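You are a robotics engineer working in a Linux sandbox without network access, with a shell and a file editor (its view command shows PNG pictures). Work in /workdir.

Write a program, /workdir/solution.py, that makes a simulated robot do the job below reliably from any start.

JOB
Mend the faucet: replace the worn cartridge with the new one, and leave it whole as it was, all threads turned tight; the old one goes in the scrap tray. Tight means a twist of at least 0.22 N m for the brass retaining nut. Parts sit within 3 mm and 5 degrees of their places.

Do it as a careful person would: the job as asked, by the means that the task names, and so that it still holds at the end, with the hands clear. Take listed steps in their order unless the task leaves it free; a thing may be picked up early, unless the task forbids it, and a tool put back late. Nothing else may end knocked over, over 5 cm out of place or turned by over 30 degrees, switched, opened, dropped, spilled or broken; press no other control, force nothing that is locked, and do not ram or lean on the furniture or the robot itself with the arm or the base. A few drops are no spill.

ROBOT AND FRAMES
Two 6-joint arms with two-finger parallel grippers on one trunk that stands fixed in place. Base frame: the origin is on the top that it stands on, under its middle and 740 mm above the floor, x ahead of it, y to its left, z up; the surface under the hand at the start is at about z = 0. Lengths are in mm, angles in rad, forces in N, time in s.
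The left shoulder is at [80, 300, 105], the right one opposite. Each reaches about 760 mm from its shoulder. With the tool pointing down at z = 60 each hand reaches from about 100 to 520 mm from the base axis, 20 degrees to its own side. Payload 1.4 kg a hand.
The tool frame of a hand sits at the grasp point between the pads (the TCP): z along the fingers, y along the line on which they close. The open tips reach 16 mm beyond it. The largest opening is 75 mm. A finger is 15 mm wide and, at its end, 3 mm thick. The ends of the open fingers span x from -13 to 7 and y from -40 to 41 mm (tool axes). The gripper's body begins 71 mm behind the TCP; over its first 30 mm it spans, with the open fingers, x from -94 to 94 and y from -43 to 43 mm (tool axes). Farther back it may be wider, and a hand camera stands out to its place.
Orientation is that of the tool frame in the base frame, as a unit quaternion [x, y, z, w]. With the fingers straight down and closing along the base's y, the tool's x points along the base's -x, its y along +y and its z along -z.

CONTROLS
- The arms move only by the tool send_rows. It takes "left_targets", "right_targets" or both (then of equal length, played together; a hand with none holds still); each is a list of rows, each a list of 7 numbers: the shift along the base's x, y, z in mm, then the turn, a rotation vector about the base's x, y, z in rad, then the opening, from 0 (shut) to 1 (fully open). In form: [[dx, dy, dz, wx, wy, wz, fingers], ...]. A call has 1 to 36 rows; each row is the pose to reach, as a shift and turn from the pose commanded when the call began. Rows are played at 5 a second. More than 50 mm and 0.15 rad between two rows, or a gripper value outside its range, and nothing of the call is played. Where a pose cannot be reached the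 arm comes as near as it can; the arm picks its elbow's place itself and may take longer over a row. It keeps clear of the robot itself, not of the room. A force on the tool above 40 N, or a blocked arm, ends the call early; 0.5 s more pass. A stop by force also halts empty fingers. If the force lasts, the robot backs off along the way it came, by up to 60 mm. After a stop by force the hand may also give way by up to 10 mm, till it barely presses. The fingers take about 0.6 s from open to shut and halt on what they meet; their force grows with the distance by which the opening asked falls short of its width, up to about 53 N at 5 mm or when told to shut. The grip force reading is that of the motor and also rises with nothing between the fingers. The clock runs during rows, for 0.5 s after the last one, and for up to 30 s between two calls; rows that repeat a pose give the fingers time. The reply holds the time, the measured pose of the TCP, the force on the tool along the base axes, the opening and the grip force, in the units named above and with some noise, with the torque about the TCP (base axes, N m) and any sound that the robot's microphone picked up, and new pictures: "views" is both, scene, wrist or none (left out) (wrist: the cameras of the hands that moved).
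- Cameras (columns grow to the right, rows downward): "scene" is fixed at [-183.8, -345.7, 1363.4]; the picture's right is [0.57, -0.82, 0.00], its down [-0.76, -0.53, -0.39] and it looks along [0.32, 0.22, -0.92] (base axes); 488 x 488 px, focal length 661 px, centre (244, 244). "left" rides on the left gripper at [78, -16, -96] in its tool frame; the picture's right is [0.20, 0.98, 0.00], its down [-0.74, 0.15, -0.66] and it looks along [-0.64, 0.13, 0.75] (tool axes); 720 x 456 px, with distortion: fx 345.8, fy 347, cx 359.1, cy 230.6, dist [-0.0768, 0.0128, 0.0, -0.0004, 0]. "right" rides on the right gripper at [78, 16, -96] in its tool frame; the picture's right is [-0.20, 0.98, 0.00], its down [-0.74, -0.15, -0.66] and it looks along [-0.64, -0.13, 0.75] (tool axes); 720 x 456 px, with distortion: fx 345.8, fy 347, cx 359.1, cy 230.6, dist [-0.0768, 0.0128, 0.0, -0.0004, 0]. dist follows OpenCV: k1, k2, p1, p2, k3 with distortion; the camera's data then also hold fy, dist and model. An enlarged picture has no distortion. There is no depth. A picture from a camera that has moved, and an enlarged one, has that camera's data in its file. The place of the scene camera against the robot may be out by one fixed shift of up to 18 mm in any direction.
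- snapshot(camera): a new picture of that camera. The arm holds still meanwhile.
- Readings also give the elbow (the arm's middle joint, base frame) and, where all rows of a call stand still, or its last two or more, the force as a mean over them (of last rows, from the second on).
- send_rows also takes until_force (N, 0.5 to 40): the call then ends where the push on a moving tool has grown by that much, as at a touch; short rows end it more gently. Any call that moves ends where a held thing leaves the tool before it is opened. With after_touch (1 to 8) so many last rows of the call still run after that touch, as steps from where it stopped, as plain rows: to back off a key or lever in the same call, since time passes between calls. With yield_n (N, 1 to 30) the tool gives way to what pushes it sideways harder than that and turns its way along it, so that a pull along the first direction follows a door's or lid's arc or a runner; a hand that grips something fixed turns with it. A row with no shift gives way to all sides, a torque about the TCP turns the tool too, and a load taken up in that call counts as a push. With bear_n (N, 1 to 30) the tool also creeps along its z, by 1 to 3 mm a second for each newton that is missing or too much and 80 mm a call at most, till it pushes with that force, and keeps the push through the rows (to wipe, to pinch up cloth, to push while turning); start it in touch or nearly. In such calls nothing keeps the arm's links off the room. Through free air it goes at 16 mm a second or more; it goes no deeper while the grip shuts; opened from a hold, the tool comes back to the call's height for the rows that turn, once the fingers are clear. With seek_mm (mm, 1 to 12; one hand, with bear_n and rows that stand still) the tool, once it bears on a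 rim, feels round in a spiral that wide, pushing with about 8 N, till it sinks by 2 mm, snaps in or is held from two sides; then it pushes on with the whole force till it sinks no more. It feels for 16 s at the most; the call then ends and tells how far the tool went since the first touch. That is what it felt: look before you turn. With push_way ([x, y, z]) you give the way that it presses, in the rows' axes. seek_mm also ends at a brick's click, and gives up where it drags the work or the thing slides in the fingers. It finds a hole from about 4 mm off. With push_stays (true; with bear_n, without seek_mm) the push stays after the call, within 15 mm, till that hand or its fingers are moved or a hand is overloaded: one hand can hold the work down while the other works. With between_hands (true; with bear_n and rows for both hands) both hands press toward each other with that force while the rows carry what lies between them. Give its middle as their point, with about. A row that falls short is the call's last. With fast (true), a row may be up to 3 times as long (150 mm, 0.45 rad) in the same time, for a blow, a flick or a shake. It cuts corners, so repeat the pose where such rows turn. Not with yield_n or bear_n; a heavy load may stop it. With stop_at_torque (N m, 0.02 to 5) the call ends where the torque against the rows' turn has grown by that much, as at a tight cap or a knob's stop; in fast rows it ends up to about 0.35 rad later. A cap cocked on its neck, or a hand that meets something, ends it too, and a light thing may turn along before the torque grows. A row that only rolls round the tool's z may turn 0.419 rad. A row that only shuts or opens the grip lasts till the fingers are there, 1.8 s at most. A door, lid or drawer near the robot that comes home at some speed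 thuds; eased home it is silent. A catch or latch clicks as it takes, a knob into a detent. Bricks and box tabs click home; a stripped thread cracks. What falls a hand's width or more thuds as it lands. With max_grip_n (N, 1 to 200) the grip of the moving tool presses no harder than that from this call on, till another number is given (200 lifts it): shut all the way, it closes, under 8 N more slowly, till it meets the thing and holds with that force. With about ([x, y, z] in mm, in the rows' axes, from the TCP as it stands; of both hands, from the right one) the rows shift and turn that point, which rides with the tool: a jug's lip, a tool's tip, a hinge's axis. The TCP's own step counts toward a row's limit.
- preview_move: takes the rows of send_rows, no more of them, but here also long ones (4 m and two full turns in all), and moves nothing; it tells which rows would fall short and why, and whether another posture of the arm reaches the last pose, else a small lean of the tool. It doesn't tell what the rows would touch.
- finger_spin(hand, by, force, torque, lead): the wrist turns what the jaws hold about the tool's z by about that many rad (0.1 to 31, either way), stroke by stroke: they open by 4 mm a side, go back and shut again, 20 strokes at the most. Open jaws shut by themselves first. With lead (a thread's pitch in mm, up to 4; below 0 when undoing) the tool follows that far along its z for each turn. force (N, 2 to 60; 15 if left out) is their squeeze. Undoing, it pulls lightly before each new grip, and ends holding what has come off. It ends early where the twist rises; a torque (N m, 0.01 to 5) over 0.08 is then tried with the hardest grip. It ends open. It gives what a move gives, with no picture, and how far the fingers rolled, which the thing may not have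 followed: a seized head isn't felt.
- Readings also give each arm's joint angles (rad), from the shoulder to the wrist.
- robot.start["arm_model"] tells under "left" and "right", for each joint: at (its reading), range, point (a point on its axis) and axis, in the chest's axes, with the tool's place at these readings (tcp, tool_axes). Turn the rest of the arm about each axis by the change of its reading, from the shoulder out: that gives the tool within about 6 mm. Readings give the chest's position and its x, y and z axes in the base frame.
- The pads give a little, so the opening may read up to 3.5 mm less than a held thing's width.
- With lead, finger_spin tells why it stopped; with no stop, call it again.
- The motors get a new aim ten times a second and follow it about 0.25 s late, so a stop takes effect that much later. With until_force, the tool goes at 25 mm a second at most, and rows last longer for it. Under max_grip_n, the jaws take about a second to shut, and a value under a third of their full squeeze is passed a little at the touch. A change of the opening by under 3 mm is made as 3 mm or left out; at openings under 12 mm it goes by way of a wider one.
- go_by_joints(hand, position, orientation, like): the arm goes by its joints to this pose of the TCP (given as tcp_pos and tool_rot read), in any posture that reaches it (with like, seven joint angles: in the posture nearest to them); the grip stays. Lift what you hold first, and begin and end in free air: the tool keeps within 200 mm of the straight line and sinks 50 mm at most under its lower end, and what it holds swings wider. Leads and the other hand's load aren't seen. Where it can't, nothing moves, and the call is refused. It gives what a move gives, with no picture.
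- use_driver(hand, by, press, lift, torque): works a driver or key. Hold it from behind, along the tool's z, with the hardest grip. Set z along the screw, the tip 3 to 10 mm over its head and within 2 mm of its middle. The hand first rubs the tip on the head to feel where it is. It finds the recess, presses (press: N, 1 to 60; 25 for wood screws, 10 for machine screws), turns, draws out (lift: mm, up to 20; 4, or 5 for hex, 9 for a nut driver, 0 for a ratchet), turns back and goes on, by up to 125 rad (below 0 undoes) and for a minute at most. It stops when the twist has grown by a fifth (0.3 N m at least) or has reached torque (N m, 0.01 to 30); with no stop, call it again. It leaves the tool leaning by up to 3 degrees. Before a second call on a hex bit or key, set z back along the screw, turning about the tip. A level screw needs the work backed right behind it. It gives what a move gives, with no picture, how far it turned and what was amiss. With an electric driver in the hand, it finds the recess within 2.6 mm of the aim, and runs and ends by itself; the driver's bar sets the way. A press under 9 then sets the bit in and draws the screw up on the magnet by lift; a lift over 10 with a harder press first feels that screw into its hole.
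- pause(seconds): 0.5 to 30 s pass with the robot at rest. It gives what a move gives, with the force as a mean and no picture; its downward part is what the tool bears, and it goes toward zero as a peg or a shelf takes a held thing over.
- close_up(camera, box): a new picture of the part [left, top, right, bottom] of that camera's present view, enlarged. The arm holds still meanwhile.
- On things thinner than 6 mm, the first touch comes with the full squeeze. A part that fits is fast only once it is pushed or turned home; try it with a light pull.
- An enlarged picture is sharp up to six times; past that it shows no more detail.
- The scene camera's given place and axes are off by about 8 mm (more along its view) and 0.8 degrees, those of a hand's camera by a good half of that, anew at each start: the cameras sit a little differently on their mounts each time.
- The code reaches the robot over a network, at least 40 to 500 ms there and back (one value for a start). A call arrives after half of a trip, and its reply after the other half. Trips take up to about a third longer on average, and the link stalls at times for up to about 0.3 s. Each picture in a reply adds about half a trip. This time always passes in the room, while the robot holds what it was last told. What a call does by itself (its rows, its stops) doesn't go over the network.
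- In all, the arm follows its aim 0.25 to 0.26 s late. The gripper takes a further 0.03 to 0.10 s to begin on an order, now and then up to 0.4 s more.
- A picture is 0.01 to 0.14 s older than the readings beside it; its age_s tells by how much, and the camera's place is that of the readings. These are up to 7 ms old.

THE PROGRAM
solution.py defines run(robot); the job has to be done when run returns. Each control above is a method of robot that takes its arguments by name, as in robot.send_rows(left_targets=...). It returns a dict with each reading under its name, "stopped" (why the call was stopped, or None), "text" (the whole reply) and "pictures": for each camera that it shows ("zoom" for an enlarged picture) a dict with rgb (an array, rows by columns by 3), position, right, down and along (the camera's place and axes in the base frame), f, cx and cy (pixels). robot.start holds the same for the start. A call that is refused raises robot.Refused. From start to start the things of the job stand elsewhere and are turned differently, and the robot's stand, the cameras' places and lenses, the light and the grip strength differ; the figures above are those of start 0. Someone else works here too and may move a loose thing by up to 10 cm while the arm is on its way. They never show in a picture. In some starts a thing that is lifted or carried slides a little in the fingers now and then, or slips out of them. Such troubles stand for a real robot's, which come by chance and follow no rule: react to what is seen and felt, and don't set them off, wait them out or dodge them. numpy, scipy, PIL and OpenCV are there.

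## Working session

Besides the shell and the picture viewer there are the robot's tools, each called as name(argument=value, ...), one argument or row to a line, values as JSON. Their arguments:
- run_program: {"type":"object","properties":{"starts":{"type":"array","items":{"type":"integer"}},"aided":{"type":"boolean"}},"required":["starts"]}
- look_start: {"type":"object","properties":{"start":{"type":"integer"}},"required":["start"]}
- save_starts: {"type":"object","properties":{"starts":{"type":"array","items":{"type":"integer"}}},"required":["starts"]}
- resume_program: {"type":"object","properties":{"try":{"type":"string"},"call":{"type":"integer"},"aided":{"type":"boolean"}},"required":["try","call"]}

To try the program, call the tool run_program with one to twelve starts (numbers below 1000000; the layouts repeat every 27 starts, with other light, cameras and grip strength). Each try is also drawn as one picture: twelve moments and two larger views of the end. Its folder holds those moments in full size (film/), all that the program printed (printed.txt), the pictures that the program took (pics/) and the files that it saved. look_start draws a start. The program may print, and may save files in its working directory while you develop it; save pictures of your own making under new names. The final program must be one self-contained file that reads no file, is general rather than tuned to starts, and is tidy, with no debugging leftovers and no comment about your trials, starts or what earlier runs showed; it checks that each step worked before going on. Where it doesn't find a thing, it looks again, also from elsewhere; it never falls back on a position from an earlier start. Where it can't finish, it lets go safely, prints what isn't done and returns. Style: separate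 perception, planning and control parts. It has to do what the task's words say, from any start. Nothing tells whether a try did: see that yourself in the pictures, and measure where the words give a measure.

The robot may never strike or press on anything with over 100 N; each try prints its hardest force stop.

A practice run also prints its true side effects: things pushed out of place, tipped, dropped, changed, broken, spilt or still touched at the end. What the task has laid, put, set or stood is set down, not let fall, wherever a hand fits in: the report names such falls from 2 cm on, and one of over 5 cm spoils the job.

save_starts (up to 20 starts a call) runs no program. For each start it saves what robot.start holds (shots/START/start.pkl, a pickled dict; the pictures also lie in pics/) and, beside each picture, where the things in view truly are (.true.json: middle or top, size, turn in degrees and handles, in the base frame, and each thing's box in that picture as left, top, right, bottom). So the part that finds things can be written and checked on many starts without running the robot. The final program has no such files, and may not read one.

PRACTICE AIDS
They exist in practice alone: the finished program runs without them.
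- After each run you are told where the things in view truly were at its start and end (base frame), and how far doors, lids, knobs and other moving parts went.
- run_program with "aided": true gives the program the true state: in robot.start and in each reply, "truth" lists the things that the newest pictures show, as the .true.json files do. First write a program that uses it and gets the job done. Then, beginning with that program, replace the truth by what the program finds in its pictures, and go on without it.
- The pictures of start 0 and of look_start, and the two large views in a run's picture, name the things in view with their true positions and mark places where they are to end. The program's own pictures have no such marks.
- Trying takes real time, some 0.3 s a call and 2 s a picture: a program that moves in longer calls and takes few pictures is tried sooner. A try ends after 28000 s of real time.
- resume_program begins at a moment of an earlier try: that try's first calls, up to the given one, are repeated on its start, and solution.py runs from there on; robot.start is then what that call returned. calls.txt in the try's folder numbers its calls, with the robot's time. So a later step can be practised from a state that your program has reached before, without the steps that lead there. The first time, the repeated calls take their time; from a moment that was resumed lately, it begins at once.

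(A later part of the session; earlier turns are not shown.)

```bash
cd /workdir; cat src/b_core.py
```

```text
# ============================================================================
# Perception: cameras, solid models and fitting them to the edges in pictures
# ============================================================================

class View:
    """A picture with its camera, whose pose may be corrected."""

    def __init__(self, picture):
        self.rgb = np.asarray(picture["rgb"], np.uint8)
        self.given = self.pose = frame(picture["position"], [picture[k] for k in ("right", "down", "along")])
        self.focal = np.array([picture["f"], picture.get("fy", picture["f"])], float)
        self.centre = np.array([picture["cx"], picture["cy"]], float)
        self.dist = np.array(picture.get("dist", np.zeros(5)), float)
        self.size = np.array(self.rgb.shape[1::-1])
        self.log = np.log(cv2.GaussianBlur(self.rgb.astype(np.float32), (0, 0), 0.8) + 25)
        self.fields = {}

    @property
    def eye(self):
        return place(self.pose)

    def project(self, points):
        local = (np.asarray(points, float) - self.eye) @ self.pose[:3, :3]
        x, y = np.moveaxis(local[..., :2] / np.maximum(local[..., 2:], 1e-3), -1, 0)
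        k1, k2, p1, p2, k3 = self.dist
        r = np.minimum(x * x + y * y, 3.0)
        gain = 1 + r * (k1 + r * (k2 + r * k3))
        bent = [x * gain + 2 * p1 * x * y + p2 * (r + 2 * x * x),
                y * gain + 2 * p2 * x * y + p1 * (r + 2 * y * y)]
        return np.stack(bent, -1) * self.focal + self.centre

    def ray(self, pixel):
        matrix = np.diag([*self.focal, 1.0])
        matrix[:2, 2] = self.centre
        flat = cv2.undistortPoints(np.array([[pixel]], float), matrix, self.dist)[0, 0]
        return self.pose[:3, :3] @ [*flat, 1.0]

    def at_height(self, pixel, z):
        ray = self.ray(pixel)
        return self.eye + ray * (z - self.eye[2]) / min(ray[2], -1e-3)

    def pixels_per_mm(self, point):
        return self.focal[0] / max((point - self.eye) @ self.pose[:3, 2], 20.0)

    def shows(self, pixels, border=2):
        return np.all((pixels > border) & (pixels < self.size - 1 - border), axis=-1)

    def outline(self, points, tangents):
        """Pixels and unit normals of edge points."""
        pixels = self.project(points)
        along = unit(self.project(points + 0.1 * tangents) - pixels)
        return pixels, np.c_[-along[:, 1], along[:, 0]]

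    def edge_field(self, blur):
        """Edge directions as doubled angles, near unit length on any clear edge."""
        if blur not in self.fields:
            gx, gy = (cv2.Sobel(self.log, -1, *d, scale=1 / 8) for d in ((1, 0), (0, 1)))
            field = np.dstack([(gx * gx - gy * gy).sum(2), (2 * gx * gy).sum(2)])
            field /= (gx * gx + gy * gy).sum(2)[..., None] + 0.05 ** 2
            self.fields[blur] = cv2.GaussianBlur(field, (0, 0), blur)
        return self.fields[blur]

    def edges_across(self, pixels, normals, reach):
        """Offsets and clearness (0 to 1) of the edges on a line across each point."""
        steps = np.arange(-reach - 2, reach + 3, dtype=float)
        line = pixels[:, None] + steps[:, None] * normals[:, None]
        side = 1.5 * np.c_[normals[:, 1], -normals[:, 0]][:, None]
        strips = [sample(self.log, line + k * side) for k in (-1, 0, 1)]
        mean = sum(strips) / 3
        slope = np.linalg.norm(mean[:, 2:] - mean[:, :-2], axis=2) / 2
        slant = np.linalg.norm(strips[2] - strips[0], axis=2)[:, 2:-2] / 3
        before, here, after = slope[:, :-2], slope[:, 1:-1], slope[:, 2:]
        peak = (here > before) & (here >= after)
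        offsets = steps[2:-2] + peak * 0.5 * (after - before) / np.maximum(2 * here - before - after, 1e-9)
        return offsets, peak * here ** 2 / (here ** 2 + 6 * slant ** 2 + 0.035 ** 2)


def sample(image, pixels):
    return cv2.remap(image, pixels.astype(np.float32), None, cv2.INTER_LINEAR,
                     borderMode=cv2.BORDER_REPLICATE)


def segment_points(a, b, spacing):
    a, b = np.asarray(a, float), np.asarray(b, float)
    count = max(1, int(np.linalg.norm(b - a) / spacing))
    points = a + (np.arange(count)[:, None] + 0.5) / count * (b - a)
    return np.c_[points, np.tile(unit(b - a), (count, 1))]


class Block:
    """A convex solid with the straight edges that are worth looking for."""

    def __init__(self, corners, lines=(), spacing=2.0):
        self.corners = np.asarray(corners, float)
        self.middle = self.corners.mean(0)
        self.planes = np.unique(ConvexHull(self.corners).equations.round(6), axis=0)
        self.marks = np.vstack([np.zeros((0, 6))] + [segment_points(a, b, spacing) for a, b in lines])

    @classmethod
    def between(cls, bottom, top, spacing=2.0):
        """The solid between two polygons, with all its edges."""
        bottom, top = np.asarray(bottom, float), np.asarray(top, float)
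        lines = [*zip(bottom, np.roll(bottom, 1, 0)), *zip(top, np.roll(top, 1, 0)), *zip(bottom, top)]
        return cls(np.vstack([bottom, top]), lines, spacing)

    @classmethod
    def prism(cls, polygon, low, high, spacing=2.0):
        return cls.between([(x, y, low) for x, y in polygon], [(x, y, high) for x, y in polygon], spacing)

    def edges(self, eye):
        return self.marks

    def crossing(self, points, eye):
        """Where the lines from the points to the eye enter and leave, as shares."""
        start = points @ self.planes[:, :3].T + self.planes[:, 3] + 0.3
        rate = (eye - points) @ self.planes[:, :3].T
        share = -start / np.where(rate == 0, 1e-9, rate)
        return np.where(rate < 0, share, 0).max(1).clip(0), np.where(rate >= 0, share, 1).min(1).clip(None, 1)

    def hides(self, points, eye):
        enter, leave = self.crossing(points, eye)
        return enter < leave

    def distance(self, points):
        return (points @ self.planes[:, :3].T + self.planes[:, 3]).max(-1)


class Lathe:
    """A solid of revolution. Its profile of (r, z) runs counterclockwise; a corner
    given as (r, z, True) shows as a ring."""

    CELL = 0.2

    def __init__(self, profile, pose=HOME, spacing=2.0):
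        self.pose, self.back = pose, inverse(pose)
        corners = np.array([corner[:2] for corner in profile], float)
        self.low = np.array([0, corners[:, 1].min()]) - 1
        self.radius, self.top = corners.max(0)
        cells = (corners - self.low) / self.CELL
        section = np.zeros((cells.max(0)[::-1] + 6).astype(int), np.uint8)
        cv2.fillPoly(section, [cells.round().astype(np.int32)], 1)
        section[:, :5] = section[:, 5:6]
        self.section = cv2.erode(section, np.ones((4, 4), np.uint8)) > 0
        self.box = Block.prism(rectangle(2 * self.radius + 1, 2 * self.radius + 1), self.low[1], self.top + 1)
        self.middle = carry(pose, self.box.middle)
        self.rings = np.vstack([np.zeros((0, 6))] + [ring(*c[:2], spacing) for c in profile if len(c) > 2])
        walls = [segment_points([*a, 0], [*b, 0], spacing) for a, b in zip(corners, corners[1:]) if b[1] > a[1]]
        self.walls = np.vstack([np.zeros((0, 6))] + walls)

    def edges(self, eye):
        eye = carry(self.back, eye)
        r, z, _, dr, dz, _ = self.walls.T
        cosine = (dz * r + dr * (eye[2] - z)) / (dz * np.hypot(*eye[:2]) + 1e-9)
        marks = [self.rings]
        for sign in (1, -1):
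            angle = bearing(eye) + sign * np.arccos(cosine.clip(-1, 1))
            c, s = np.cos(angle), np.sin(angle)
            points = np.c_[r * c, r * s, z]
            tangents = unit(np.cross(np.c_[dz * c, dz * s, -dr], eye - points))
            marks.append(np.c_[points, tangents][np.abs(cosine) < 1])
        return carry_marks(self.pose, np.vstack(marks))

    def hides(self, points, eye):
        points, eye = carry(self.back, points), carry(self.back, eye)
        enter, leave = self.box.crossing(points, eye)
        hidden = enter < leave
        shares = np.linspace(enter[hidden], leave[hidden], 40).T[..., None]
        path = points[hidden, None] + shares * (eye - points[hidden, None])
        column = ((np.hypot(path[..., 0], path[..., 1]) - self.low[0]) / self.CELL + 1).astype(int)
        row = ((path[..., 2] - self.low[1]) / self.CELL + 1).astype(int)
        rows, columns = self.section.shape
        hidden[hidden] = self.section[row.clip(0, rows - 1), column.clip(0, columns - 1)].any(1)
        return hidden

    def distance(self, points):
        x, y, z = carry(self.back, points).T
        return np.max([np.hypot(x, y) - self.radius, self.low[1] - z, z - self.top], 0)


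def rectangle(width, length, chamfer=0.0, middle=(0, 0)):
    x, y = width / 2, length / 2
    corners = [(x, y - chamfer), (x - chamfer, y), (chamfer - x, y), (-x, y - chamfer)]
    corners = np.array(corners if chamfer else corners[::2])
    return np.vstack([corners, -corners]) + middle


def ring(radius, z, spacing):
    angle = np.linspace(0, 2 * np.pi, max(8, int(2 * np.pi * radius / spacing)), endpoint=False)
    c, s = np.cos(angle), np.sin(angle)
    return np.c_[radius * c, radius * s, z + 0 * c, -s, c, 0 * c]


def middle_of(solids):
    """The point on the z axis that is level with the solids' middles."""
    return Z * np.mean([solid.middle[2] for solid in solids])


def carry_marks(pose, marks):
    return np.c_[carry(pose, marks[:, :3]), marks[:, 3:] @ pose[:3, :3].T]


def hidden_by(bodies, points, eye):
    """Which points the bodies, given as (solids, pose), hide from the eye."""
    hidden = np.zeros(len(points), bool)
    for solids, pose in bodies:
        back = inverse(pose)
        local, local_eye = carry(back, points), carry(back, eye)
        for solid in solids:
            hidden[~hidden] = solid.hides(local[~hidden], local_eye)
    return hidden


def visible_marks(solids, pose, eye, others=()):
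    """Edge points and tangents of the solids, in their own frame, that the eye sees."""
    marks = np.vstack([solid.edges(carry(inverse(pose), eye)) for solid in solids])
    return marks[~hidden_by([(solids, pose), *others], carry(pose, marks[:, :3]), eye)]


def best_shift(view, marks, reach, depth):
    """Slide the edge points by up to `reach` in x and y and `depth` along the line of sight.
    Returns how well they best meet the picture's edges, and that shift."""
    marks = marks[view.shows(view.project(marks[:, :3]))]
    if len(marks) < 20:
        return -1.0, np.zeros(3)
    marks = marks[::len(marks) // 250 + 1]
    points, middle = marks[:, :3], marks[:, :3].mean(0)
    pixels, normals = view.outline(points, marks[:, 3:])
    scale = view.pixels_per_mm(middle)
    stride = max(2, round(reach * scale / 14))
    across, along = (np.arange(-round(far / step), round(far / step) + 1) * step
                     for far, step in ((reach, stride / scale), (depth, max(4.0, 3 * stride / scale))))
    shifts = np.stack(np.meshgrid(across, across, along), -1).reshape(-1, 3) @ [X, Y, unit(middle - view.eye)]
    slopes = np.stack([view.project(points + axis) - pixels for axis in (X, Y, Z)]).astype(np.float32)
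    field = sample(view.edge_field(0.6 * stride), pixels + np.tensordot(shifts.astype(np.float32), slopes, 1))
    nx, ny = normals.T
    scores = (field[..., 0] @ (nx * nx - ny * ny) + field[..., 1] @ (2 * nx * ny)) / max(len(points), 60)
    return scores.max(), shifts[scores.argmax()]


def refine(solids, pose, views, expected, spread, others=(), widths=(3.0, 2.0, 1.4, 1.0, 0.7)):
    """Fit the pose to the edges in the views, which share one eye.

    The pose is held near `expected` by `spread`: three lengths along the base's axes and three
    angles about its own. Returns the pose and the share of the outline that was found.
    """
    axes = np.eye(6)
    axes[3:, 3:] = expected[:3, :3]
    stiffness = axes @ np.diag(1 / np.square(spread)) @ axes.T
    pivot = shift(middle_of(solids))
    found = np.zeros(0)
    for width in widths:
        local = visible_marks(solids, pose, views[0].eye, others)
        for _ in range(3):
            marks = carry_marks(pose, local)
            normal, pull = stiffness.copy(), stiffness @ difference(expected @ pivot, pose @ pivot)
            found = np.zeros(0)
            for view in views:
                jacobian, offset, weight, blur = edge_pull(view, marks, place(pose @ pivot), width)
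                normal += (jacobian.T * weight) @ jacobian / (3 * blur) ** 2
                pull += (jacobian.T * weight) @ offset / (3 * blur) ** 2
                found = np.r_[found, weight]
            pose = moved(pose @ pivot, np.linalg.solve(normal, pull)) @ inverse(pivot)
    return pose, found.sum() / max(len(found), 60)


def edge_pull(view, marks, origin, width):
    """For each edge point in the view: how a move of the body shifts it across its edge,
    how far off the picture's edge lies, and how surely there is one."""
    blur = width * np.sqrt(view.focal[0] / 346)
    pixels, normals = view.outline(marks[:, :3], marks[:, 3:])
    keep = view.shows(pixels, 4)
    points, pixels, normals = marks[keep, :3], pixels[keep], normals[keep]
    if not keep.any():
        return np.zeros((0, 6)), np.zeros(0), np.zeros(0), blur
    offsets, clearness = view.edges_across(pixels, normals, int(3 * blur + 1))
    likelihood = clearness * np.exp(-0.5 * (offsets / blur) ** 2)
    total = likelihood.sum(1)
    slopes = np.stack([((view.project(points + 0.1 * axis) - pixels) * normals).sum(1) / 0.1
                       for axis in (X, Y, Z)], 1)
    offset = (likelihood * offsets).sum(1) / (total + 1e-9)
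    return np.c_[slopes, np.cross(points - origin, slopes)], offset, 1.25 * total / (total + 0.25), blur


def locate(solids, guesses, views, reach, depth, spread, others=(), tries=3):
    """Search round each guessed pose and refine the likeliest: (pose, share of outline found)."""
    ranked = []
    for guess in guesses:
        marks = carry_marks(guess, visible_marks(solids, guess, views[0].eye, others))
        score, step = best_shift(views[0], marks, reach, depth)
        ranked.append((score, shift(step) @ guess, guess))
    ranked.sort(key=lambda entry: -entry[0])
    return best_of([refine(solids, pose, views, guess, spread, others) for _, pose, guess in ranked[:tries]])


def best_of(fits):
    return max(fits, key=lambda fit: fit[1])
```

```bash
cd /workdir; cat dev/dbg.py; cat dev/mock.py; cat dev/mocks.sh; cat dev/off.py; cat dev/t72.py; cat dev/t71.py
```

```text
# ---- development logging -------------------------------------------------
import pickle, json, os, time, builtins, traceback
D = dict(n=0, t=0.0, truth=None, fits=[], calls=[], job=None)
LOGF = open("log.txt", "w")
CFG = json.load(open("/workdir/dev/cfg.json"))
def fmt(v, n=1): return "[" + " ".join(f"{x:.{n}f}" for x in np.ravel(v)) + "]"
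def print(*a): LOGF.write(f"{D['n']} t={D['t']:.0f} " + " ".join(map(str, a)) + "\n"); LOGF.flush()
def dfmt(a, b): return fmt(difference(a, b) * [1, 1, 1, 57.3, 57.3, 57.3])
class Spy:
    def __init__(s, r): s.r, s.start, s.Refused = r, r.start, r.Refused
    def __getattr__(s, name):
        def call(**k):
            r = getattr(s.r, name)(**k); D["n"] += 1; D["t"] = r.get("t", D["t"])
            if r.get("truth"): D["truth"] = r["truth"]
            for p in r.get("pictures", {}).values(): p["n"] = D["n"]
            odd = [l for l in r["text"].split("\n") if not l.startswith(("left_", "right_", "chest", "t:")) and "joints allow" not in l]
            if odd and name not in ("snapshot", "close_up"): print("    !", name, " | ".join(odd)[:300])
            D["calls"].append((D["n"], name, {a: b for a, b in r.items() if a not in ("pictures", "text")}))
            return r
        return call
def wrapm(cls, name, after):
    f = getattr(cls, name)
    def g(s, *a, **k):
        out = f(s, *a, **k); after(s, out, *a, **k); return out
    setattr(cls, name, g)
wrapm(View, "__init__", lambda s, o, p: vars(s).update(n=p.get("n", 0), raw=p))
def sname(solids):
    return "+".join(n for n in ("FAUCET", "CARTRIDGE", "NUT", "DOME", "LEVER") if globals()[n][0] in solids)
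def after_locate(s, out, solids, guesses, reach, depth, spread, others=(), tries=3):
    D["last"] = out
    D["fits"].append(dict(solids=sname(solids), guesses=guesses[:30], reach=reach, depth=depth, spread=spread, others=[(sname(a), b) for a, b in others],
                          views=[(v.n, v.pose) for v in s.views], tool=s.tool, opening=s.opening, out=out, truth=D["truth"], side=int(s.camera.chain.base[1] > 0)))
    if reach != 48 and tuple(spread[:3]) not in ((15, 15, 15), (8, 8, 8)):
        m = shift(Z * 130 if SLAB in solids else middle_of(solids))
        print("      fit", sname(solids), "r%d" % reach, "%.2f" % out[1], dfmt(out[0] @ m, guesses[len(guesses) // 2 if reach == 36 else 0] @ m))
wrapm(Sight, "locate", after_locate)
TN = {"lever": "faucet lever", "dome": "chrome dome", "nut": "brass retaining nut"}
def truth(part):
    T = {t["name"]: t for t in D["truth"] or []}; t = T.get(TN.get(part.name, part.name))
    return t and f"T {t['centre']} yaw {t['yaw']} tilt {t['tilt']} z {t['foot_top_z']}"
wrapm(World, "see", lambda s, o, part, sight: print("    see", part.name, o, fmt(part.middle), "tilt %.0f" % (tilt_of(part.pose) / DEG), truth(part) or ""))
wrapm(World, "gauge", lambda s, o, part, sight: print("    gauge", part.name, "lift %.1f yaw %.1f" % (o[0], o[1] / DEG), truth(part) or ""))
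wrapm(Arm, "settle", lambda s, o, pose: print("    settle", dfmt(s.pose, s.chain.within_reach(pose, s.pivot)), "sag", fmt(s.sag * 1e3)))
wrapm(Arm, "slide", lambda s, o, pose, step=6, push=0: print("    slide z=%.1f" % pose[2, 3], "push", push, dfmt(s.pose, s.chain.within_reach(pose, s.pivot)), "f", fmt(s.reply[s.side + "_ft_force"], 0)))
wrapm(Arm, "travel", lambda s, o, pose: print("    travel", s.side, fmt(place(pose), 0), dfmt(s.pose, s.chain.within_reach(pose, s.pivot))))
wrapm(Arm, "shut", lambda s, o, w, leeway=2.5: print("    shut", w, s.opening, s.reply[s.side + "_gripper_force"]))
wrapm(Arm, "roll", lambda s, o, a: print("    roll %.3f" % a, "twist", s.twist, "j6 %.3f" % s.joints[5]))
wrapm(Handler, "stroke", lambda s, o, part, *a, **k: print("    stroke", o, "lift %.1f" % part.lift, "twist", s.arm.twist, "open", s.arm.opening, dfmt(s.arm.pose, turning_pose(part, a[1]))))
wrapm(Handler, "press_home", lambda s, o, part: print("    pressed f", fmt(s.arm.reply[s.arm.side + "_ft_force"], 0), "lift", fmt((inverse(s.world.faucet.pose) @ part.pose @ shift(Z * 140))[:3, 3] - Z * 140)))
wrapm(Handler, "meet_faucet", lambda s, o: print("  offsets", fmt(s.arm.chain.offsets / DEG), fmt(place(s.world.faucet.steady))))
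def before(cls, name, text):
    f = getattr(cls, name)
    def g(s, *a, **k):
        print(" ", name, text(s, *a, **k)); return f(s, *a, **k)
    setattr(cls, name, g)
def lean_of(grip): return np.arccos(np.clip(-grip.tool[2, 2], -1, 1)) / DEG
before(Handler, "pick", lambda s, part, grip: f"{s.arm.side} {part.name} lean {lean_of(grip):.0f}{" ROUGH" * bool(grip.leeway > 3)} at {fmt(part.middle, 0)} tilt {tilt_of(part.pose) / DEG:.0f}")
before(Handler, "lift_off", lambda s, part: "take " + part.name)
before(Handler, "take_over", lambda s, part, giver: part.name)
before(Handler, "set_down", lambda s, part, goal: f"{part.name} {fmt(carry(goal, part.solids[0].middle), 0)}")
before(Handler, "line_up", lambda s, part, yaw, lift, tol, nudge: f"{part.name} {lift} nudge {fmt(nudge)}")
before(Handler, "search", lambda s, part: s.arm.side + " " + part.name)
wrapm(World, "suspects", lambda s, o, part, *a: print("    suspects", *[fmt(p, 0) for p in o], truth(part) or ""))
wrapm(World, "identify", lambda s, o, part, sights, point: print("    identify", [g.pictures[0].n for g in sights], fmt(point, 0), "%.2f" % o[1], "" if o[0] is None else fmt(carry(o[0], middle_of(part.solids)), 0) + " tilt %.0f" % (tilt_of(o[0]) / DEG), truth(part) or ""))
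wrapm(World, "novelty", lambda s, o, *a: print("    novelty %.2f" % o))
wrapm(Handler, "look_for_tray", lambda s, o: print("    tray", fmt(place(s.world.tray), 0), fmt(o, 0), [t["centre"] for t in D["truth"] or [] if "tray" in t["name"]]))
_play = Arm.play
def play(s, aims, stride=46, **k):
    job = D["job"]; part = next((p for p in job.world.parts if p.carrier is s), None)
    if D["drops"] and s.held_width and part and s.pose[2, 3] > 150 and part.middle[2] > 130 and not all(a.held_width for a in job.arms) and D["rng"].random() < CFG.get("chance", 0.1) \
            and not (job.world.is_on_faucet(part.bulk) and part.middle[2] < 175):
        D["drops"] -= 1; toss = D["rng"].random() < CFG.get("toss", 0) and not isinstance(part, Cartridge); drops, D["drops"] = D["drops"], 0
        if toss:
            spot = carry(free_places(job.world, s.chain, part, part.rest)[0], part.solids[0].middle) * (1, 1, 0); out = s.chain.outward(spot)
            s.travel(hand_pose(s.chain.base + 290 * heading(out * 0.5) + 215 * Z, out * 0.5, D["rng"].uniform(75, 112) * DEG))
        else: _play(s, aims[:D["rng"].integers(1, len(aims) + 1)], stride, **k)
        D["drops"] = drops; print("  TESTDROP", part.name, "toss" * toss, fmt(place(s.pose), 0))
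        s.held_width, s.fingers = 0.0, 1.0; _play(s, [s.aim] * 4); s.fingers = 0.0; _play(s, [s.aim])
        raise Dropped("a part was let slip")
    return _play(s, aims, stride, **k)
Arm.play = play
ARMF = ("aim", "aim_known", "sag", "fingers", "held_width", "pivot", "retired")
def dump_state(job, index):
    w = job.world
    if w.table.taken is None: return
    who = [w.faucet, w.table, *job.arms, None]
    if not os.path.exists("stations.pkl"):
        pickle.dump([[(g.pictures[0].raw, g.opening) for g in a.stations] for a in job.arms], open("stations.pkl", "wb"))
    S = dict(index=index, arms=[dict({k: getattr(a, k) for k in ARMF}, offsets=a.chain.offsets, cam={k: v for k, v in vars(a.camera).items() if k != "chain"}) for a in job.arms],
             faucet={k: v for k, v in vars(w.faucet).items() if k != "chains"}, taken=w.table.taken, tray=w.tray, parts=[(who.index(p.carrier), p.local) for p in w.parts],
             start={k: v for k, v in D["start"].items() if k in ("arm_model", "chest position", "chest axes")})
    pickle.dump(S, open(f"state_{D['n']}.pkl", "wb"))
def load_state(robot, path):
    S = pickle.load(open(path, "rb")); stations = pickle.load(open(os.path.dirname(path) + "/stations.pkl", "rb"))
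    robot.start = dict(pickle.load(open("/workdir/shots/0/start.pkl", "rb")), **S["start"]); D["start"] = robot.start
    job = Job(robot); w = job.world; reply = robot.r.start if "left_tcp_pos" in robot.r.start else robot.pause(seconds=0.5)
    for a, s, st in zip(job.arms, S["arms"], stations):
        a.chain.offsets = s.pop("offsets"); vars(a.camera).update(s.pop("cam")); vars(a).update(s); a.read(reply)
        a.stations = [Sight(a.camera, p, o) for p, o in st]
    vars(w.faucet).update(S["faucet"]); w.table.taken, w.tray = S["taken"], S["tray"]
    for p, (i, l) in zip(w.parts, S["parts"]): p.carrier, p.local = [w.faucet, w.table, *job.arms, None][i], l
    return job, S["index"]
_run, _Job = run, Job
def run(robot):
    global Job
    robot = Spy(robot); D["start"] = robot.start; t0 = time.time(); first = 0
    if "arm_model" in robot.start and robot.start.get("t", 0) < 1:
        job = _Job(robot); pickle.dump({k: v for k, v in robot.start.items() if k != "pictures"}, open("start.pkl", "wb"))
    else:
        D["n"] = int(CFG["state"].split("_")[-1][:-4]); job, first = load_state(robot, CFG["state"])
    D["rng"] = np.random.default_rng(int(1e6 * abs(job.arms[0].joints.sum())) + CFG.get("seed", 0))
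    D["drops"] = CFG.get("drops", 0) * (D["rng"].random() < CFG.get("share", 1))
    D["job"] = job; steps = job.steps()[first:CFG.get("last", 99)]; job.steps = lambda: list(steps); att = job.attempt; done = []
    def attempt(step):
        def logged():
            dump_state(job, first + len(done))
            try: return step()
            except Trouble: raise
            except Exception: print("BUG", traceback.format_exc()); raise
        att(logged); done.append(1)
    job.attempt = attempt; Job = lambda robot: job
    try: _run(robot)
    except Exception: print(traceback.format_exc())
    if len(done) < len(steps):
        with suppress(Exception):
            robot.snapshot(camera="scene"); robot.close_up(camera="scene", box=[150, 150, 488, 488])
    pickle.dump({k: D[k] for k in ("fits", "calls")}, open("log.pkl", "wb"))
    L = open("log.txt").read()
    builtins.print(f"{len(done)}/{len(steps)} troubles {L.count('Trouble:')} tests {L.count('TESTDROP')} bugs {L.count('BUG')} t={D['t']:.0f} real {time.time() - t0:.0f}")
import sys
exec(open('/workdir/dev/lib.py').read())
class Refused(Exception): pass
class Mock:
    Refused=Refused
    def __init__(s,n,seed=0):
        s.start=start(n);s.T=T=truth_of(n);s.F=F=T['F'];s.rng=rng=np.random.default_rng(n+seed*100);s.t=0;s.calls=0;s.pics=0;s.mingap=(1e9,'')
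        s.c={h:Chain(s.start['arm_model'][h],shift([0,0,105])) for h in('left','right')}
        s.cmd={h:tool_of(s.start,h) for h in s.c};s.q={h:s.c[h].fold(s.cmd[h]) for h in s.c};s.open={h:75. for h in s.c};s.held={h:None for h in s.c};s.tw=0
        s.mount={h:inverse(s.cmd[h])@View(s.start['pictures'][h]).given for h in s.c}
        c=T['new cartridge'];a=rng.uniform(0,6.28)
        C=shift(c['centre'])@turn(Z*a)@turn(Y*c['tilt']*DEG)@shift(-Z*116.5)
        s.P=dict(lever=F.copy(),dome=F.copy(),nut=F@turn(Z*rng.uniform(0,6)),worn=F.copy(),new=C);s.spin=rng.uniform(0,6.28)
        s.K=dict(lever=Lever,dome=Dome,nut=Nut,worn=Cartridge,new=Cartridge);s.turns=4.;s.snapped={'lever','dome','worn'}
        t=T['scrap tray'];s.tray=shift(np.array(t['centre'])*[1,1,0])@turn(Z*t['yaw']*DEG)
        s.seed=seed;s.first=C;s.n=n;s.rows=0;s.slips=sorted(rng.integers(5,420,3 if seed else 0));s.moves=list(rng.integers(3,12,1 if seed else 0));s.events=[];s.far=0;s.armgap=999
    def land(s,n,near,far,fall):
        K=s.K[n];rng=s.rng
        for _ in range(300):
            xy=(near+rng.uniform(0,far)*heading(rng.uniform(0,6.3)))*(1,1,0);f=carry(inverse(s.F),xy);d=SLAB.distance(f+15*Z);far+=.5
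            if np.hypot(*f[:2])<56 or abs(d)<20 and d>-14.9 or -20<max(abs(f[0]+70)-120,abs(f[1]-40)-90)<22 or xy[0]<110 or xy[0]>450 or abs(xy[1])>500 or min(np.linalg.norm(xy-c.base) for c in s.c.values())<130: continue
            if any(np.linalg.norm((carry(s.P[m],s.K[m].solids[0].middle)-xy)[:2])<48 for m in s.P if m!=n): continue
            break
        FALLS=[y for x,y in K.falls[1:]];g=30*(d<0);i=rng.integers(0 if K is not Cartridge else 1,len(FALLS)+1) if fall else 0;a=rng.uniform(0,6.3)
        if i==0: s.P[n]=shift(xy+g*Z)@turn(Z*a)@K.rest
        else:
            L=K.solids[0];h=L.top-L.middle[2] if FALLS[i-1]==180 else L.radius
            s.P[n]=shift(xy+(g+h)*Z)@turn(Z*a)@turn(Y*FALLS[i-1]*DEG)@(np.eye(4) if K is Lever else turn(Z*rng.uniform(0,6)))@shift(-L.middle)
        s.snapped.discard(n);s.events.append(f"{n}{'' if i==0 else FALLS[i-1]}@{xy[0]:.0f},{xy[1]:.0f},{g}");G.append('<'+s.events[-1]+'>')
    def taken(s):
        if os.path.exists(f'dev/taken/{s.n}.npy'): return np.load(f'dev/taken/{s.n}.npy')
        m=np.zeros(GRID.shape[:2],bool)
        def rect(p,a,b): m[np.all(np.abs(carry(inverse(p),GRID)[...,:2])<(a/2+10,b/2+10),-1)]=True
        rect(s.tray,110,150);rect(s.F@shift([-70,40,0]),260,200);rect(s.first@shift(Z*116)*np.array([[0,0,0,1]]*4)+np.diag([1,1,1,0]),80,80)
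        for k,a,b in(('spare part board',90,90),('leaflet',420,193)):
            if k in s.T: rect(shift(s.T[k]['centre'])@turn(Z*s.T[k]['yaw']*DEG),a,b)
        m|=(GRID[...,1]>490)|(GRID[...,1]<-550)|(GRID[...,0]<100)
        return m
    def reply(s,stopped=None,text=''):
        r=dict(t=s.t,stopped=stopped,text=text,pictures={})
        for h,c in s.c.items():
            p=c.unfold(s.q[h])[2];r[h+'_tcp_pos']=place(p);r[h+'_tool_rot']=Rotation.from_matrix(p[:3,:3]).as_quat();r[h+'_opening']=s.open[h];r[h+'_torque']=[0,0,s.tw];r[h+'_joint angles']=[0]*7;r[h+'_ft_force']=[0]*3;r[h+'_gripper_force']=0
        return r
    def tool(s,h): return s.c[h].unfold(s.q[h])[2]
    def go_by_joints(s,hand,position,orientation,like):
        s.cmd[hand]=frame(position,Rotation.from_quat(orientation).as_matrix().T);s.q[hand]=s.c[hand].fold(s.cmd[hand]);s.calls+=1;s.t+=1;return s.reply()
    def send_rows(s,views,fast=False,stop_at_torque=None,**k):
        (key,rows),=k.items();h=key.split('_')[0];c=s.c[h];o=s.cmd[h];s.calls+=1;s.t+=.9;text='';assert len(rows)<=36;prev=o
        for row in rows:
            s.t+=.2;s.cmd[h]=p=moved(o,np.array(row[:6]));d=difference(p,prev);prev=p
            assert np.linalg.norm(d[:3])<=50*(1+2*fast) and np.linalg.norm(d[3:])<=.15*(1+2*fast),d
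            a=c.fold(p)+np.array([0,-1,-2.5,0,0,0])*1e-3;assert np.isfinite(a).all()
            old=s.tool(h);s.q[h]=np.clip(s.q[h],a-Arm.FRICTION-300*Arm.FRICTION_PER_MM,a+Arm.FRICTION+300*Arm.FRICTION_PER_MM);tool=s.tool(h);s.tw=0
            if row[6]>0 and s.held[h]:
                n=s.held[h][0];s.held[h]=None
                if n=='nut' and s.turns<=0 and np.linalg.norm(place(inverse(s.F)@s.P[n]))<9: s.P[n]=raised(s.F@turn(Z*yaw_of(inverse(s.F)@s.P[n])),6)
            if row[6]>0: s.open[h]=row[6]*75
            elif not s.held[h]:
                s.open[h]=0;s.t+=.6
                for n in s.P:
                    x=carry(inverse(s.P[n])@tool,PAD);K=s.K[n]
                    top=(inverse(s.P[n])@tool)[2,2]<-.55
                    if np.hypot(*x[:2])<5 and (K.tips+2<x[2]<K.tips+12 if top else abs(x[2]-K.waist[0])<5):
                        s.held[h]=(n,inverse(tool)@s.P[n]);s.open[h]=K.width if top else K.waist[1]
                        if n=='nut' and top:
                            e=wrap(facing_of(inverse(s.P[n])@tool)-np.pi/6,np.pi/3)
                            if abs(e)>.2: print('   nut gripped off flats',e);s.open[h]=36
                        break
            if s.held[h] and np.linalg.norm(place(tool)-place(old))>3 and not(s.held[h][0]=='nut' and s.turns>0 and np.linalg.norm(place(inverse(s.F)@s.P['nut']))<9) and not all(s.held.values()):
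                s.rows+=1
                if s.slips and s.rows>=s.slips[0]:
                    s.slips.pop(0);n=s.held[h][0];s.held[h]=None;s.open[h]=0;s.land(n,place(tool),60,True);s.cmd[h]=tool
                    return s.reply('the held thing left the tool')
            if s.held[h]:
                n,g=s.held[h];K=s.K[n];new=tool@g;L=inverse(s.F)@new;L0=inverse(s.F)@s.P[n];dz=0;stop=False;da=wrap(yaw_of(L)-yaw_of(L0));cut=0
                on=np.hypot(*carry(L0,Z*125)[:2])<8 and L[2,3]<K.gates[0]-7 and tilt_of(L)<.5
                if on:
                    lift=carry(L,Z*125)[2]-125
                    if n=='nut':
                        if s.turns>0 or(lift<6.5 and da<-.05):
                            s.turns=max(s.turns-da/2/np.pi,0);dz=6-1.5*s.turns-lift if s.turns>0 else 0
                            if s.turns>4.0001: cut=(s.turns-4)*2*np.pi;s.turns=4.
                        else: dz=max(6-lift,0)
                    else:
                        if n=='new':
                            s.spin+=da
                            if n not in s.snapped and abs(wrap(s.spin))<6*DEG and lift<3: s.snapped.add(n)
                            if n in s.snapped and wrap(s.spin)>4*DEG: cut=4*DEG-wrap(s.spin);s.spin=4*DEG
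                        elif lift<-20 and n not in s.snapped: s.snapped.add(n);text='heard: snap'
                        if lift>6: s.snapped.discard(n)
                        dz=max((0 if n in s.snapped else K.landing)-lift,0)
                else:
                    low=min(carry(new,[[0,0,-K.rest[2,3]],[0,0,110] if K is Cartridge else [0,0,150]])[:,2]-[0 if tilt_of(new)<.5 else 17,17 if K is Cartridge else -99]) if n!='lever' else carry(new,[0,-18,144])[2]
                    if tilt_of(new)>.5 and K is not Cartridge: low=carry(new,K.solids[0].middle)[2]-10
                    dz=max((4 if np.linalg.norm(place(new)[:2]-place(s.tray)[:2])<80 else 0)-low,0)
                if dz or cut:
                    if on: tool=s.F@raised(turn(Z*(yaw_of(L)+cut)),lift+dz)@inverse(g) if np.isfinite(c.fold(s.F@raised(turn(Z*(yaw_of(L)+cut)),lift+dz)@inverse(g))).all() else tool
                    else: tool=raised(tool,dz)
                    s.q[h]=c.fold(tool);s.tw=8*cut
                s.P[n]=tool@g
                if stop_at_torque and abs(s.tw)>stop_at_torque: s.cmd[h]=tool;return s.reply('the torque grew')
            obs=[([NOZZLE]+FAUCET,s.F),([POLE],HOME)]+[(s.K[n].solids,s.P[n]) for n in s.P]
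            g=clearance(s.tool(h),obs)
            B=[carry(s.tool(k),HAND_BALLS[:,:3]) for k in s.c];s.far=max(s.far,round((B[1][:,0]+HAND_BALLS[:,3]).max()) if s.calls>20 and s.tool('right')[1,3]<-330 else 0)
            s.armgap=min(s.armgap,round((np.linalg.norm(B[0][:,None]-B[1],axis=2)-HAND_BALLS[:,3]-HAND_BALLS[:,3:]).min()))
            if g<s.mingap[0]: s.mingap=(round(g,1),len(G),h[0],min((clearance(s.tool(h),[o]),k) for k,o in zip(['table','faucet','pole',*s.P],[([],HOME),*obs]))[1],s.held[h] and s.held[h][0],place(s.tool(h)).round())
        return s.reply(text=text)
    def snapshot(s,camera):
        s.pics+=1;s.t+=.6;p=s.tool(camera)@s.mount[camera];d=dict(s.start['pictures'][camera]);d.update(position=place(p),right=p[:3,0],down=p[:3,1],along=p[:3,2]);return dict(pictures={camera:d})
    def close_up(s,camera,box): return dict(pictures=dict(zoom=s.snapshot(camera)['pictures'][camera]))
STEP=['']
def fake_locate(self,solids,guesses,reach,depth,spread,others=(),tries=3):
    if SLAB in solids: return M.F,.8
    g=guesses[0];mid=middle_of(solids)
    d,n=min((np.linalg.norm(carry(M.P[n],mid)-carry(g,mid)),n) for n in M.P if M.K[n].solids is solids)
    if d>reach+depth+8 or M.P[n][:3,2]@g[:3,2]<.8: return g,.1
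    p=M.P[n]
    if n=='nut': e=yaw_of(inverse(p)@g);p=p@turn(Z*(e-wrap(e,np.pi/3)))
    elif n!='lever': p=p@turn(Z*yaw_of(inverse(p)@g))
    return p,.8
Sight.locate=fake_locate;HandCamera.calibrate=lambda *a:None
find_faucet=lambda sights,solids:(M.F,.8,sights[4]);find_tray=lambda sights:M.tray;clutter=lambda s:M.taken();coloured_cells=lambda g,c:np.linalg.norm((GRID-place(M.P['new']@shift(Z*100)))[...,:2],axis=2)<20
def key(part): return part.name.split()[0]
def suspects(self,part,sight,earlier):
    p=carry(M.P[key(part)],part.solids[0].middle);v=sight.views[0];u=v.project(p)
    return [p] if v.shows(u,25) and sight.open_pixels()[int(u[1]),int(u[0])] else []
World.suspects=suspects
def identify(self,part,sight,point):
    p=M.P[key(part)]
    if np.linalg.norm(part.bulk_at(p)-point)>40: return None,0.
    if part.name in('lever','nut'): return p,.8
    return max((p@turn(Z*a) for a in np.arange(0,6.28,.03)),key=lambda q:-q[2,0]),.8
World.identify=identify
_vp=viewpoints
def viewpoints(w,c,e,p,st):
    o=_vp(w,c,e,p,st)
    if not o or gaps_between(*o)[1]<.2: G.append(f'VP{p.round()}{o and gaps_between(*o)[1]:.1f}' if o else f'NOVP{p.round()}')
    return o
_pick=Handler.pick
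def pick(self,part,grip):
    M.picks=getattr(M,'picks',0)+1
    if M.moves and M.picks>=M.moves[0] and part.middle[2]<70: M.moves.pop();M.land(key(part),part.middle,100,False)
    return _pick(self,part,grip)
Handler.pick=pick
_att=Job.attempt
def att(self,step):
    STEP[0]=[n for n,_ in self.steps()][att.i];att.i+=1;return _att(self,step)
Job.attempt=att
_print=print
def print(*a,**k):
    if not str(a[0]).startswith(('Done','Trouble: a part slipped')) and 'not where it was' not in a[0]: _print('  ',STEP[0],':',*a,**k)
_grasp=Handler.grasp
def grasp(self,part,grip,**k):
    G.append(f"{self.arm.side[0]}{part.name[0]}{round(np.arccos(np.clip(-grip.tool[2,2],-1,1))/DEG)}"+('H' if k else ''));return _grasp(self,part,grip,**k)
Handler.grasp=grasp
_sd=Handler.set_down
def sd(self,part,goal):
    p=carry(goal,part.solids[0].middle);G.append(f"({p[0]:.0f},{p[1]:.0f})");return _sd(self,part,goal)
Handler.set_down=sd
if __name__=='__main__':
  for n in map(int,sys.argv[2:]):
    M=Mock(n,int(sys.argv[1]));att.i=0;G=[];t=time.time();run(M)
    ok=M.turns>3.9 and len(M.snapped)==3 and np.linalg.norm((carry(M.P['worn'],Z*100)-place(M.tray))[:2])<80
    _print(n,'OK' if ok else 'FAIL','%.0fs'%(time.time()-t),'t=%.0f'%M.t,float(M.mingap[0]),M.far,M.armgap,' '.join(G),*([M.mingap[1:],G[M.mingap[1]-2:M.mingap[1]+1]] if M.mingap[0]<-5 else []),flush=True)
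cd /workdir;export OMP_NUM_THREADS=1 OPENBLAS_NUM_THREADS=1;(python3 dev/mock.py $1 $(seq 0 13) > /tmp/m1.txt 2>&1 &  python3 dev/mock.py $1 $(seq 14 26) > /tmp/m2.txt 2>&1; wait); cat /tmp/m1.txt /tmp/m2.txt | uniq | cut -c1-${2:-200}
"""offline helpers: rebuild a Job from a run's state dump"""
exec(open('/workdir/dev/lib.py').read())
class FakeRobot:
    def __init__(s,st): s.start=st
def load_job(run,call):
    states=sorted((int(f.split('_')[-1][:-4]),f) for f in glob.glob(f'/workdir/runs/{run}/state_*.pkl'))
    n,path=[e for e in states if e[0]<=call][-1]
    S=pickle.load(open(path,'rb'));stations=pickle.load(open(f'/workdir/runs/{run}/stations.pkl','rb'))
    job=Job(FakeRobot(dict(start(0),**S['start'])));w=job.world
    for a,s,st in zip(job.arms,S['arms'],stations):
        a.chain.offsets=s.pop('offsets');vars(a.camera).update(s.pop('cam'));vars(a).update(s)
        a.stations=[Sight(a.camera,p,o) for p,o in st]
    vars(w.faucet).update(S['faucet']);w.table.taken,w.tray=S['taken'],S['tray']
    for p,(i,l) in zip(w.parts,S['parts']): p.carrier,p.local=[w.faucet,w.table,*job.arms,None][i],l
    return job
def sight_at(job,P,L,n,loaded=False):
    side='left' if 'left' in P[n] else 'right';arm=job.arms[side=='left']
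    r=[c[2] for c in L['calls'] if c[0]<=n and side+'_opening' in c[2]][-1]
    s=Sight(arm.camera,picture(P[n]),r[side+'_opening'],loaded)
    if n+1 in P and 'zoom' in P[n+1]: s.pictures.append(View(picture(P[n+1])))
    return s
exec(open('/workdir/dev/off.py').read())
job=load_job('035_start72',80);w=job.world;w.lever.put(None,w.lever.pose)
for a in job.arms:
  for p in ([60,99,18.],[20,80,18.],[-20,70,18.]):
    p=np.array(p);e=place(a.camera.mount)
    for st in ([],a.stations):
        V=viewpoints(w,a.chain,e,p,st);print(a.side,p,len(st),[(place(v).round().tolist(),round(np.arccos(unit(carry(v,e)-p)[2])/DEG),round(np.arccos(min(1,unit(carry(v,e)-p)@unit(v[:3,:3]@e)))/DEG),int(hidden_by(obstacles_for(w)+[(fingers(75),v)],p[None],carry(v,e))[0])) for v in V])
exec(open('/workdir/dev/off.py').read())
import copy
job=load_job('035_start72',60);w=job.world
def fake_sight(a,pose):
    s=copy.copy(a.stations[0]);s.pictures=[copy.copy(s.pictures[0])];s.joints=a.chain.joints_for(pose);return s
area=(GRID[...,0]>-40)&(GRID[...,0]<170)&(np.abs(GRID[...,1])<200)&(np.hypot(GRID[...,0],GRID[...,1])>60)
Fs=[truth_of(n)['F'] for n in range(0,27,2)]
def cover(s):
    c=np.isfinite(s.from_above(np.ones(s.pictures[0].rgb.shape[:2]),0))[area];eye=s.views[0].eye
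    return np.array([c&~hidden_by([([BODY,SPOUT,*DOME],F),([POLE],HOME)],GRID[area]+Z*10,eye)&~(hidden_by([([SLAB],F)],GRID[area]+Z*10,eye)&(SLAB.distance(carry(inverse(F),GRID[area]+Z*10))>0)) for F in Fs])
base=sum(cover(s).astype(int) for a in job.arms for s in a.stations);near=(GRID[area][:,0]<90)&(np.abs(GRID[area][:,1])<130)
print('now',(base>0).mean(),(base>0)[:,near].mean())
R=[]
for az,out,dz,face,lean in itertools.product((-60,-70,-80),(190,215,240),(225,),(60,90,110),(-25,-40)):
    add=0;info=[]
    try:
        for a in job.arms:
            s=a.sense;p=a.chain.within_reach(hand_pose(a.chain.base+out*heading(s*az*DEG)+dz*Z,s*(az+face)*DEG,lean*DEG))
            info+=[a.chain.margin(p),clearance(p,[([POLE],HOME)]),min(clearance(p,[(FAUCET+LEVER,F)]) for F in Fs),min(finger_clearance(p,75,[(FAUCET+LEVER,F)]) for F in Fs)];add=add+cover(fake_sight(a,p))
    except Trouble: continue
    R.append((((base+add)>0)[:,near].mean(),((base+add)>0).mean(),az,out,face,lean,*np.min(np.reshape(info,(2,4)),0)))
for r in sorted(R)[::-1][:22]: print(np.round(r,2))
```

```bash
cd /workdir; cat dev/lib.py | head -40; cat dev/sub.py; timeout 500 python3 dev/t71.py
```

```text
import glob,json,pickle,time,os
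for _f in sorted(glob.glob('/workdir/src/[a-h]_*.py')): exec(compile(open(_f).read(),_f,'exec'))
from PIL import Image
np.set_printoptions(precision=2,suppress=True,linewidth=200)
def picture(path):
    d=json.load(open(path.replace('.png','.json')));d['rgb']=np.array(Image.open(path).convert('RGB'));return d
def load(path,fix=np.eye(4)):
    v=View(picture(path));v.pose=fix@v.given;return v
def save(im,path='/workdir/v.png'): cv2.imwrite(path,im[...,::-1])
def overlay(view,bodies,others=(),k=1,gamma=.7,crop=None):
    im=cv2.resize((255*(view.rgb/255.)**gamma).astype(np.uint8),None,fx=k,fy=k,interpolation=cv2.INTER_CUBIC)
    cols=[(0,255,0),(255,0,255),(0,255,255),(255,255,0)]
    for i,(s,p) in enumerate(bodies):
        m=carry_marks(p,visible_marks(s,p,view.eye,[b for j,b in enumerate(bodies) if j!=i]+list(others)))
        for u in view.project(m[:,:3]):
            if view.shows(u): cv2.circle(im,tuple((((u+.5)*k-.5)*16).round().astype(int)),12,cols[i%4],-1,cv2.LINE_AA,4)
    return im
def tile(ims,cols,scale=1):
    h=max(i.shape[0] for i in ims);w=max(i.shape[1] for i in ims)
    ims=[cv2.copyMakeBorder(i,0,h-i.shape[0],0,w-i.shape[1],0) for i in ims];ims+=[ims[0]*0]*(-len(ims)%cols)
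    im=np.vstack([np.hstack(ims[i:i+cols]) for i in range(0,len(ims),cols)])
    return im if scale==1 else cv2.resize(im,None,fx=scale,fy=scale,interpolation=cv2.INTER_AREA)
def start(s): return pickle.load(open(f'/workdir/shots/{s}/start.pkl','rb'))
def tool_of(r,h):
    T=shift(r[h+'_tcp_pos']);T[:3,:3]=Rotation.from_quat(r[h+'_tool_rot']).as_matrix();return T
def truth_of(s):
    T={}
    for c in('scene','left','right'):
        for t in json.load(open(f'/workdir/shots/{s%27}/pics/000_{c}.true.json'))['things']: T.setdefault(t['name'],t)
    f=T['old kitchen faucet'];a=np.radians(f['yaw']);T['F']=shift(np.array(f['centre'])*[1,1,0])@turn(Z*a)@shift([72.5,-40,0])
    return T
def pics_of(run):
    """call number -> picture file"""
    L=pickle.load(open(f'/workdir/runs/{run}/log.pkl','rb'))
    ns=[n for n,name,_ in L['calls'] if name in('snapshot','close_up')]
    fs=[f for f in sorted(glob.glob(f'/workdir/runs/{run}/pics/*.png'),key=lambda f:int(os.path.basename(f).split('_')[0])) if not os.path.basename(f).startswith('000')]
    return dict(zip(ns[::-1],fs[::-1])),L
def sub(path, old, new):
    path='/workdir/src/'+path
    s=open(path).read(); assert s.count(old)==1,(path,old,s.count(old)); open(path,'w').write(s.replace(old,new))
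now 0.8991893511655048 0.7317395130536815
[  1.     1.   -80.   190.   110.   -40.     0.03  79.65  47.62  25.43]
[  1.     1.   -80.   215.   110.   -25.     0.03  37.69  63.9   30.97]
[  1.     0.99 -80.   240.    90.   -40.     0.03  48.05  53.02  26.86]
[  1.     0.99 -70.   215.   110.   -40.     0.03  90.81  46.54  30.87]
[  1.     0.99 -60.   215.   110.   -40.     0.03 119.76  46.54  30.87]
[  1.     0.99 -80.   215.   110.   -40.     0.03  63.03  46.54  29.44]
[  1.     0.99 -80.   240.   110.   -25.     0.03  23.49  63.82  33.42]
[  1.     0.99 -80.   240.   110.   -40.     0.03  53.12  46.81  32.9 ]
[  1.     0.99 -70.   240.   110.   -40.     0.03  88.47  46.81  31.85]
[  1.     0.99 -70.   240.   110.   -25.     0.03  59.11  65.31  32.37]
[  1.     0.99 -60.   240.   110.   -40.     0.03 119.83  46.81  33.49]
[  1.     1.   -70.   190.   110.   -40.     0.03  95.96  47.62  26.88]
[  1.     0.99 -60.   240.   110.   -25.     0.03  91.65  65.31  33.79]
[  1.     0.99 -80.   215.    90.   -40.     0.03  67.31  55.44  25.39]
[  0.99   0.99 -70.   215.   110.   -25.     0.03  64.28  63.9   32.47]
[  0.99   0.99 -80.   190.   110.   -25.     0.03  56.72  62.52  27.93]
[  0.98   0.99 -60.   190.   110.   -40.     0.03 116.9   47.62  26.88]
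[  0.95   0.98 -70.   240.    90.   -40.     0.03  76.75  53.02  26.48]
[  0.95   0.98 -60.   215.   110.   -25.     0.03  93.47  63.9   31.42]
[  0.94   0.97 -80.   240.    90.   -25.     0.03  24.88  67.85  29.75]
[  0.93   0.97 -70.   190.   110.   -25.     0.03  74.6   62.52  29.42]
[  0.91   0.97 -80.   190.    90.   -40.     0.03  91.8   59.09  26.59]
```

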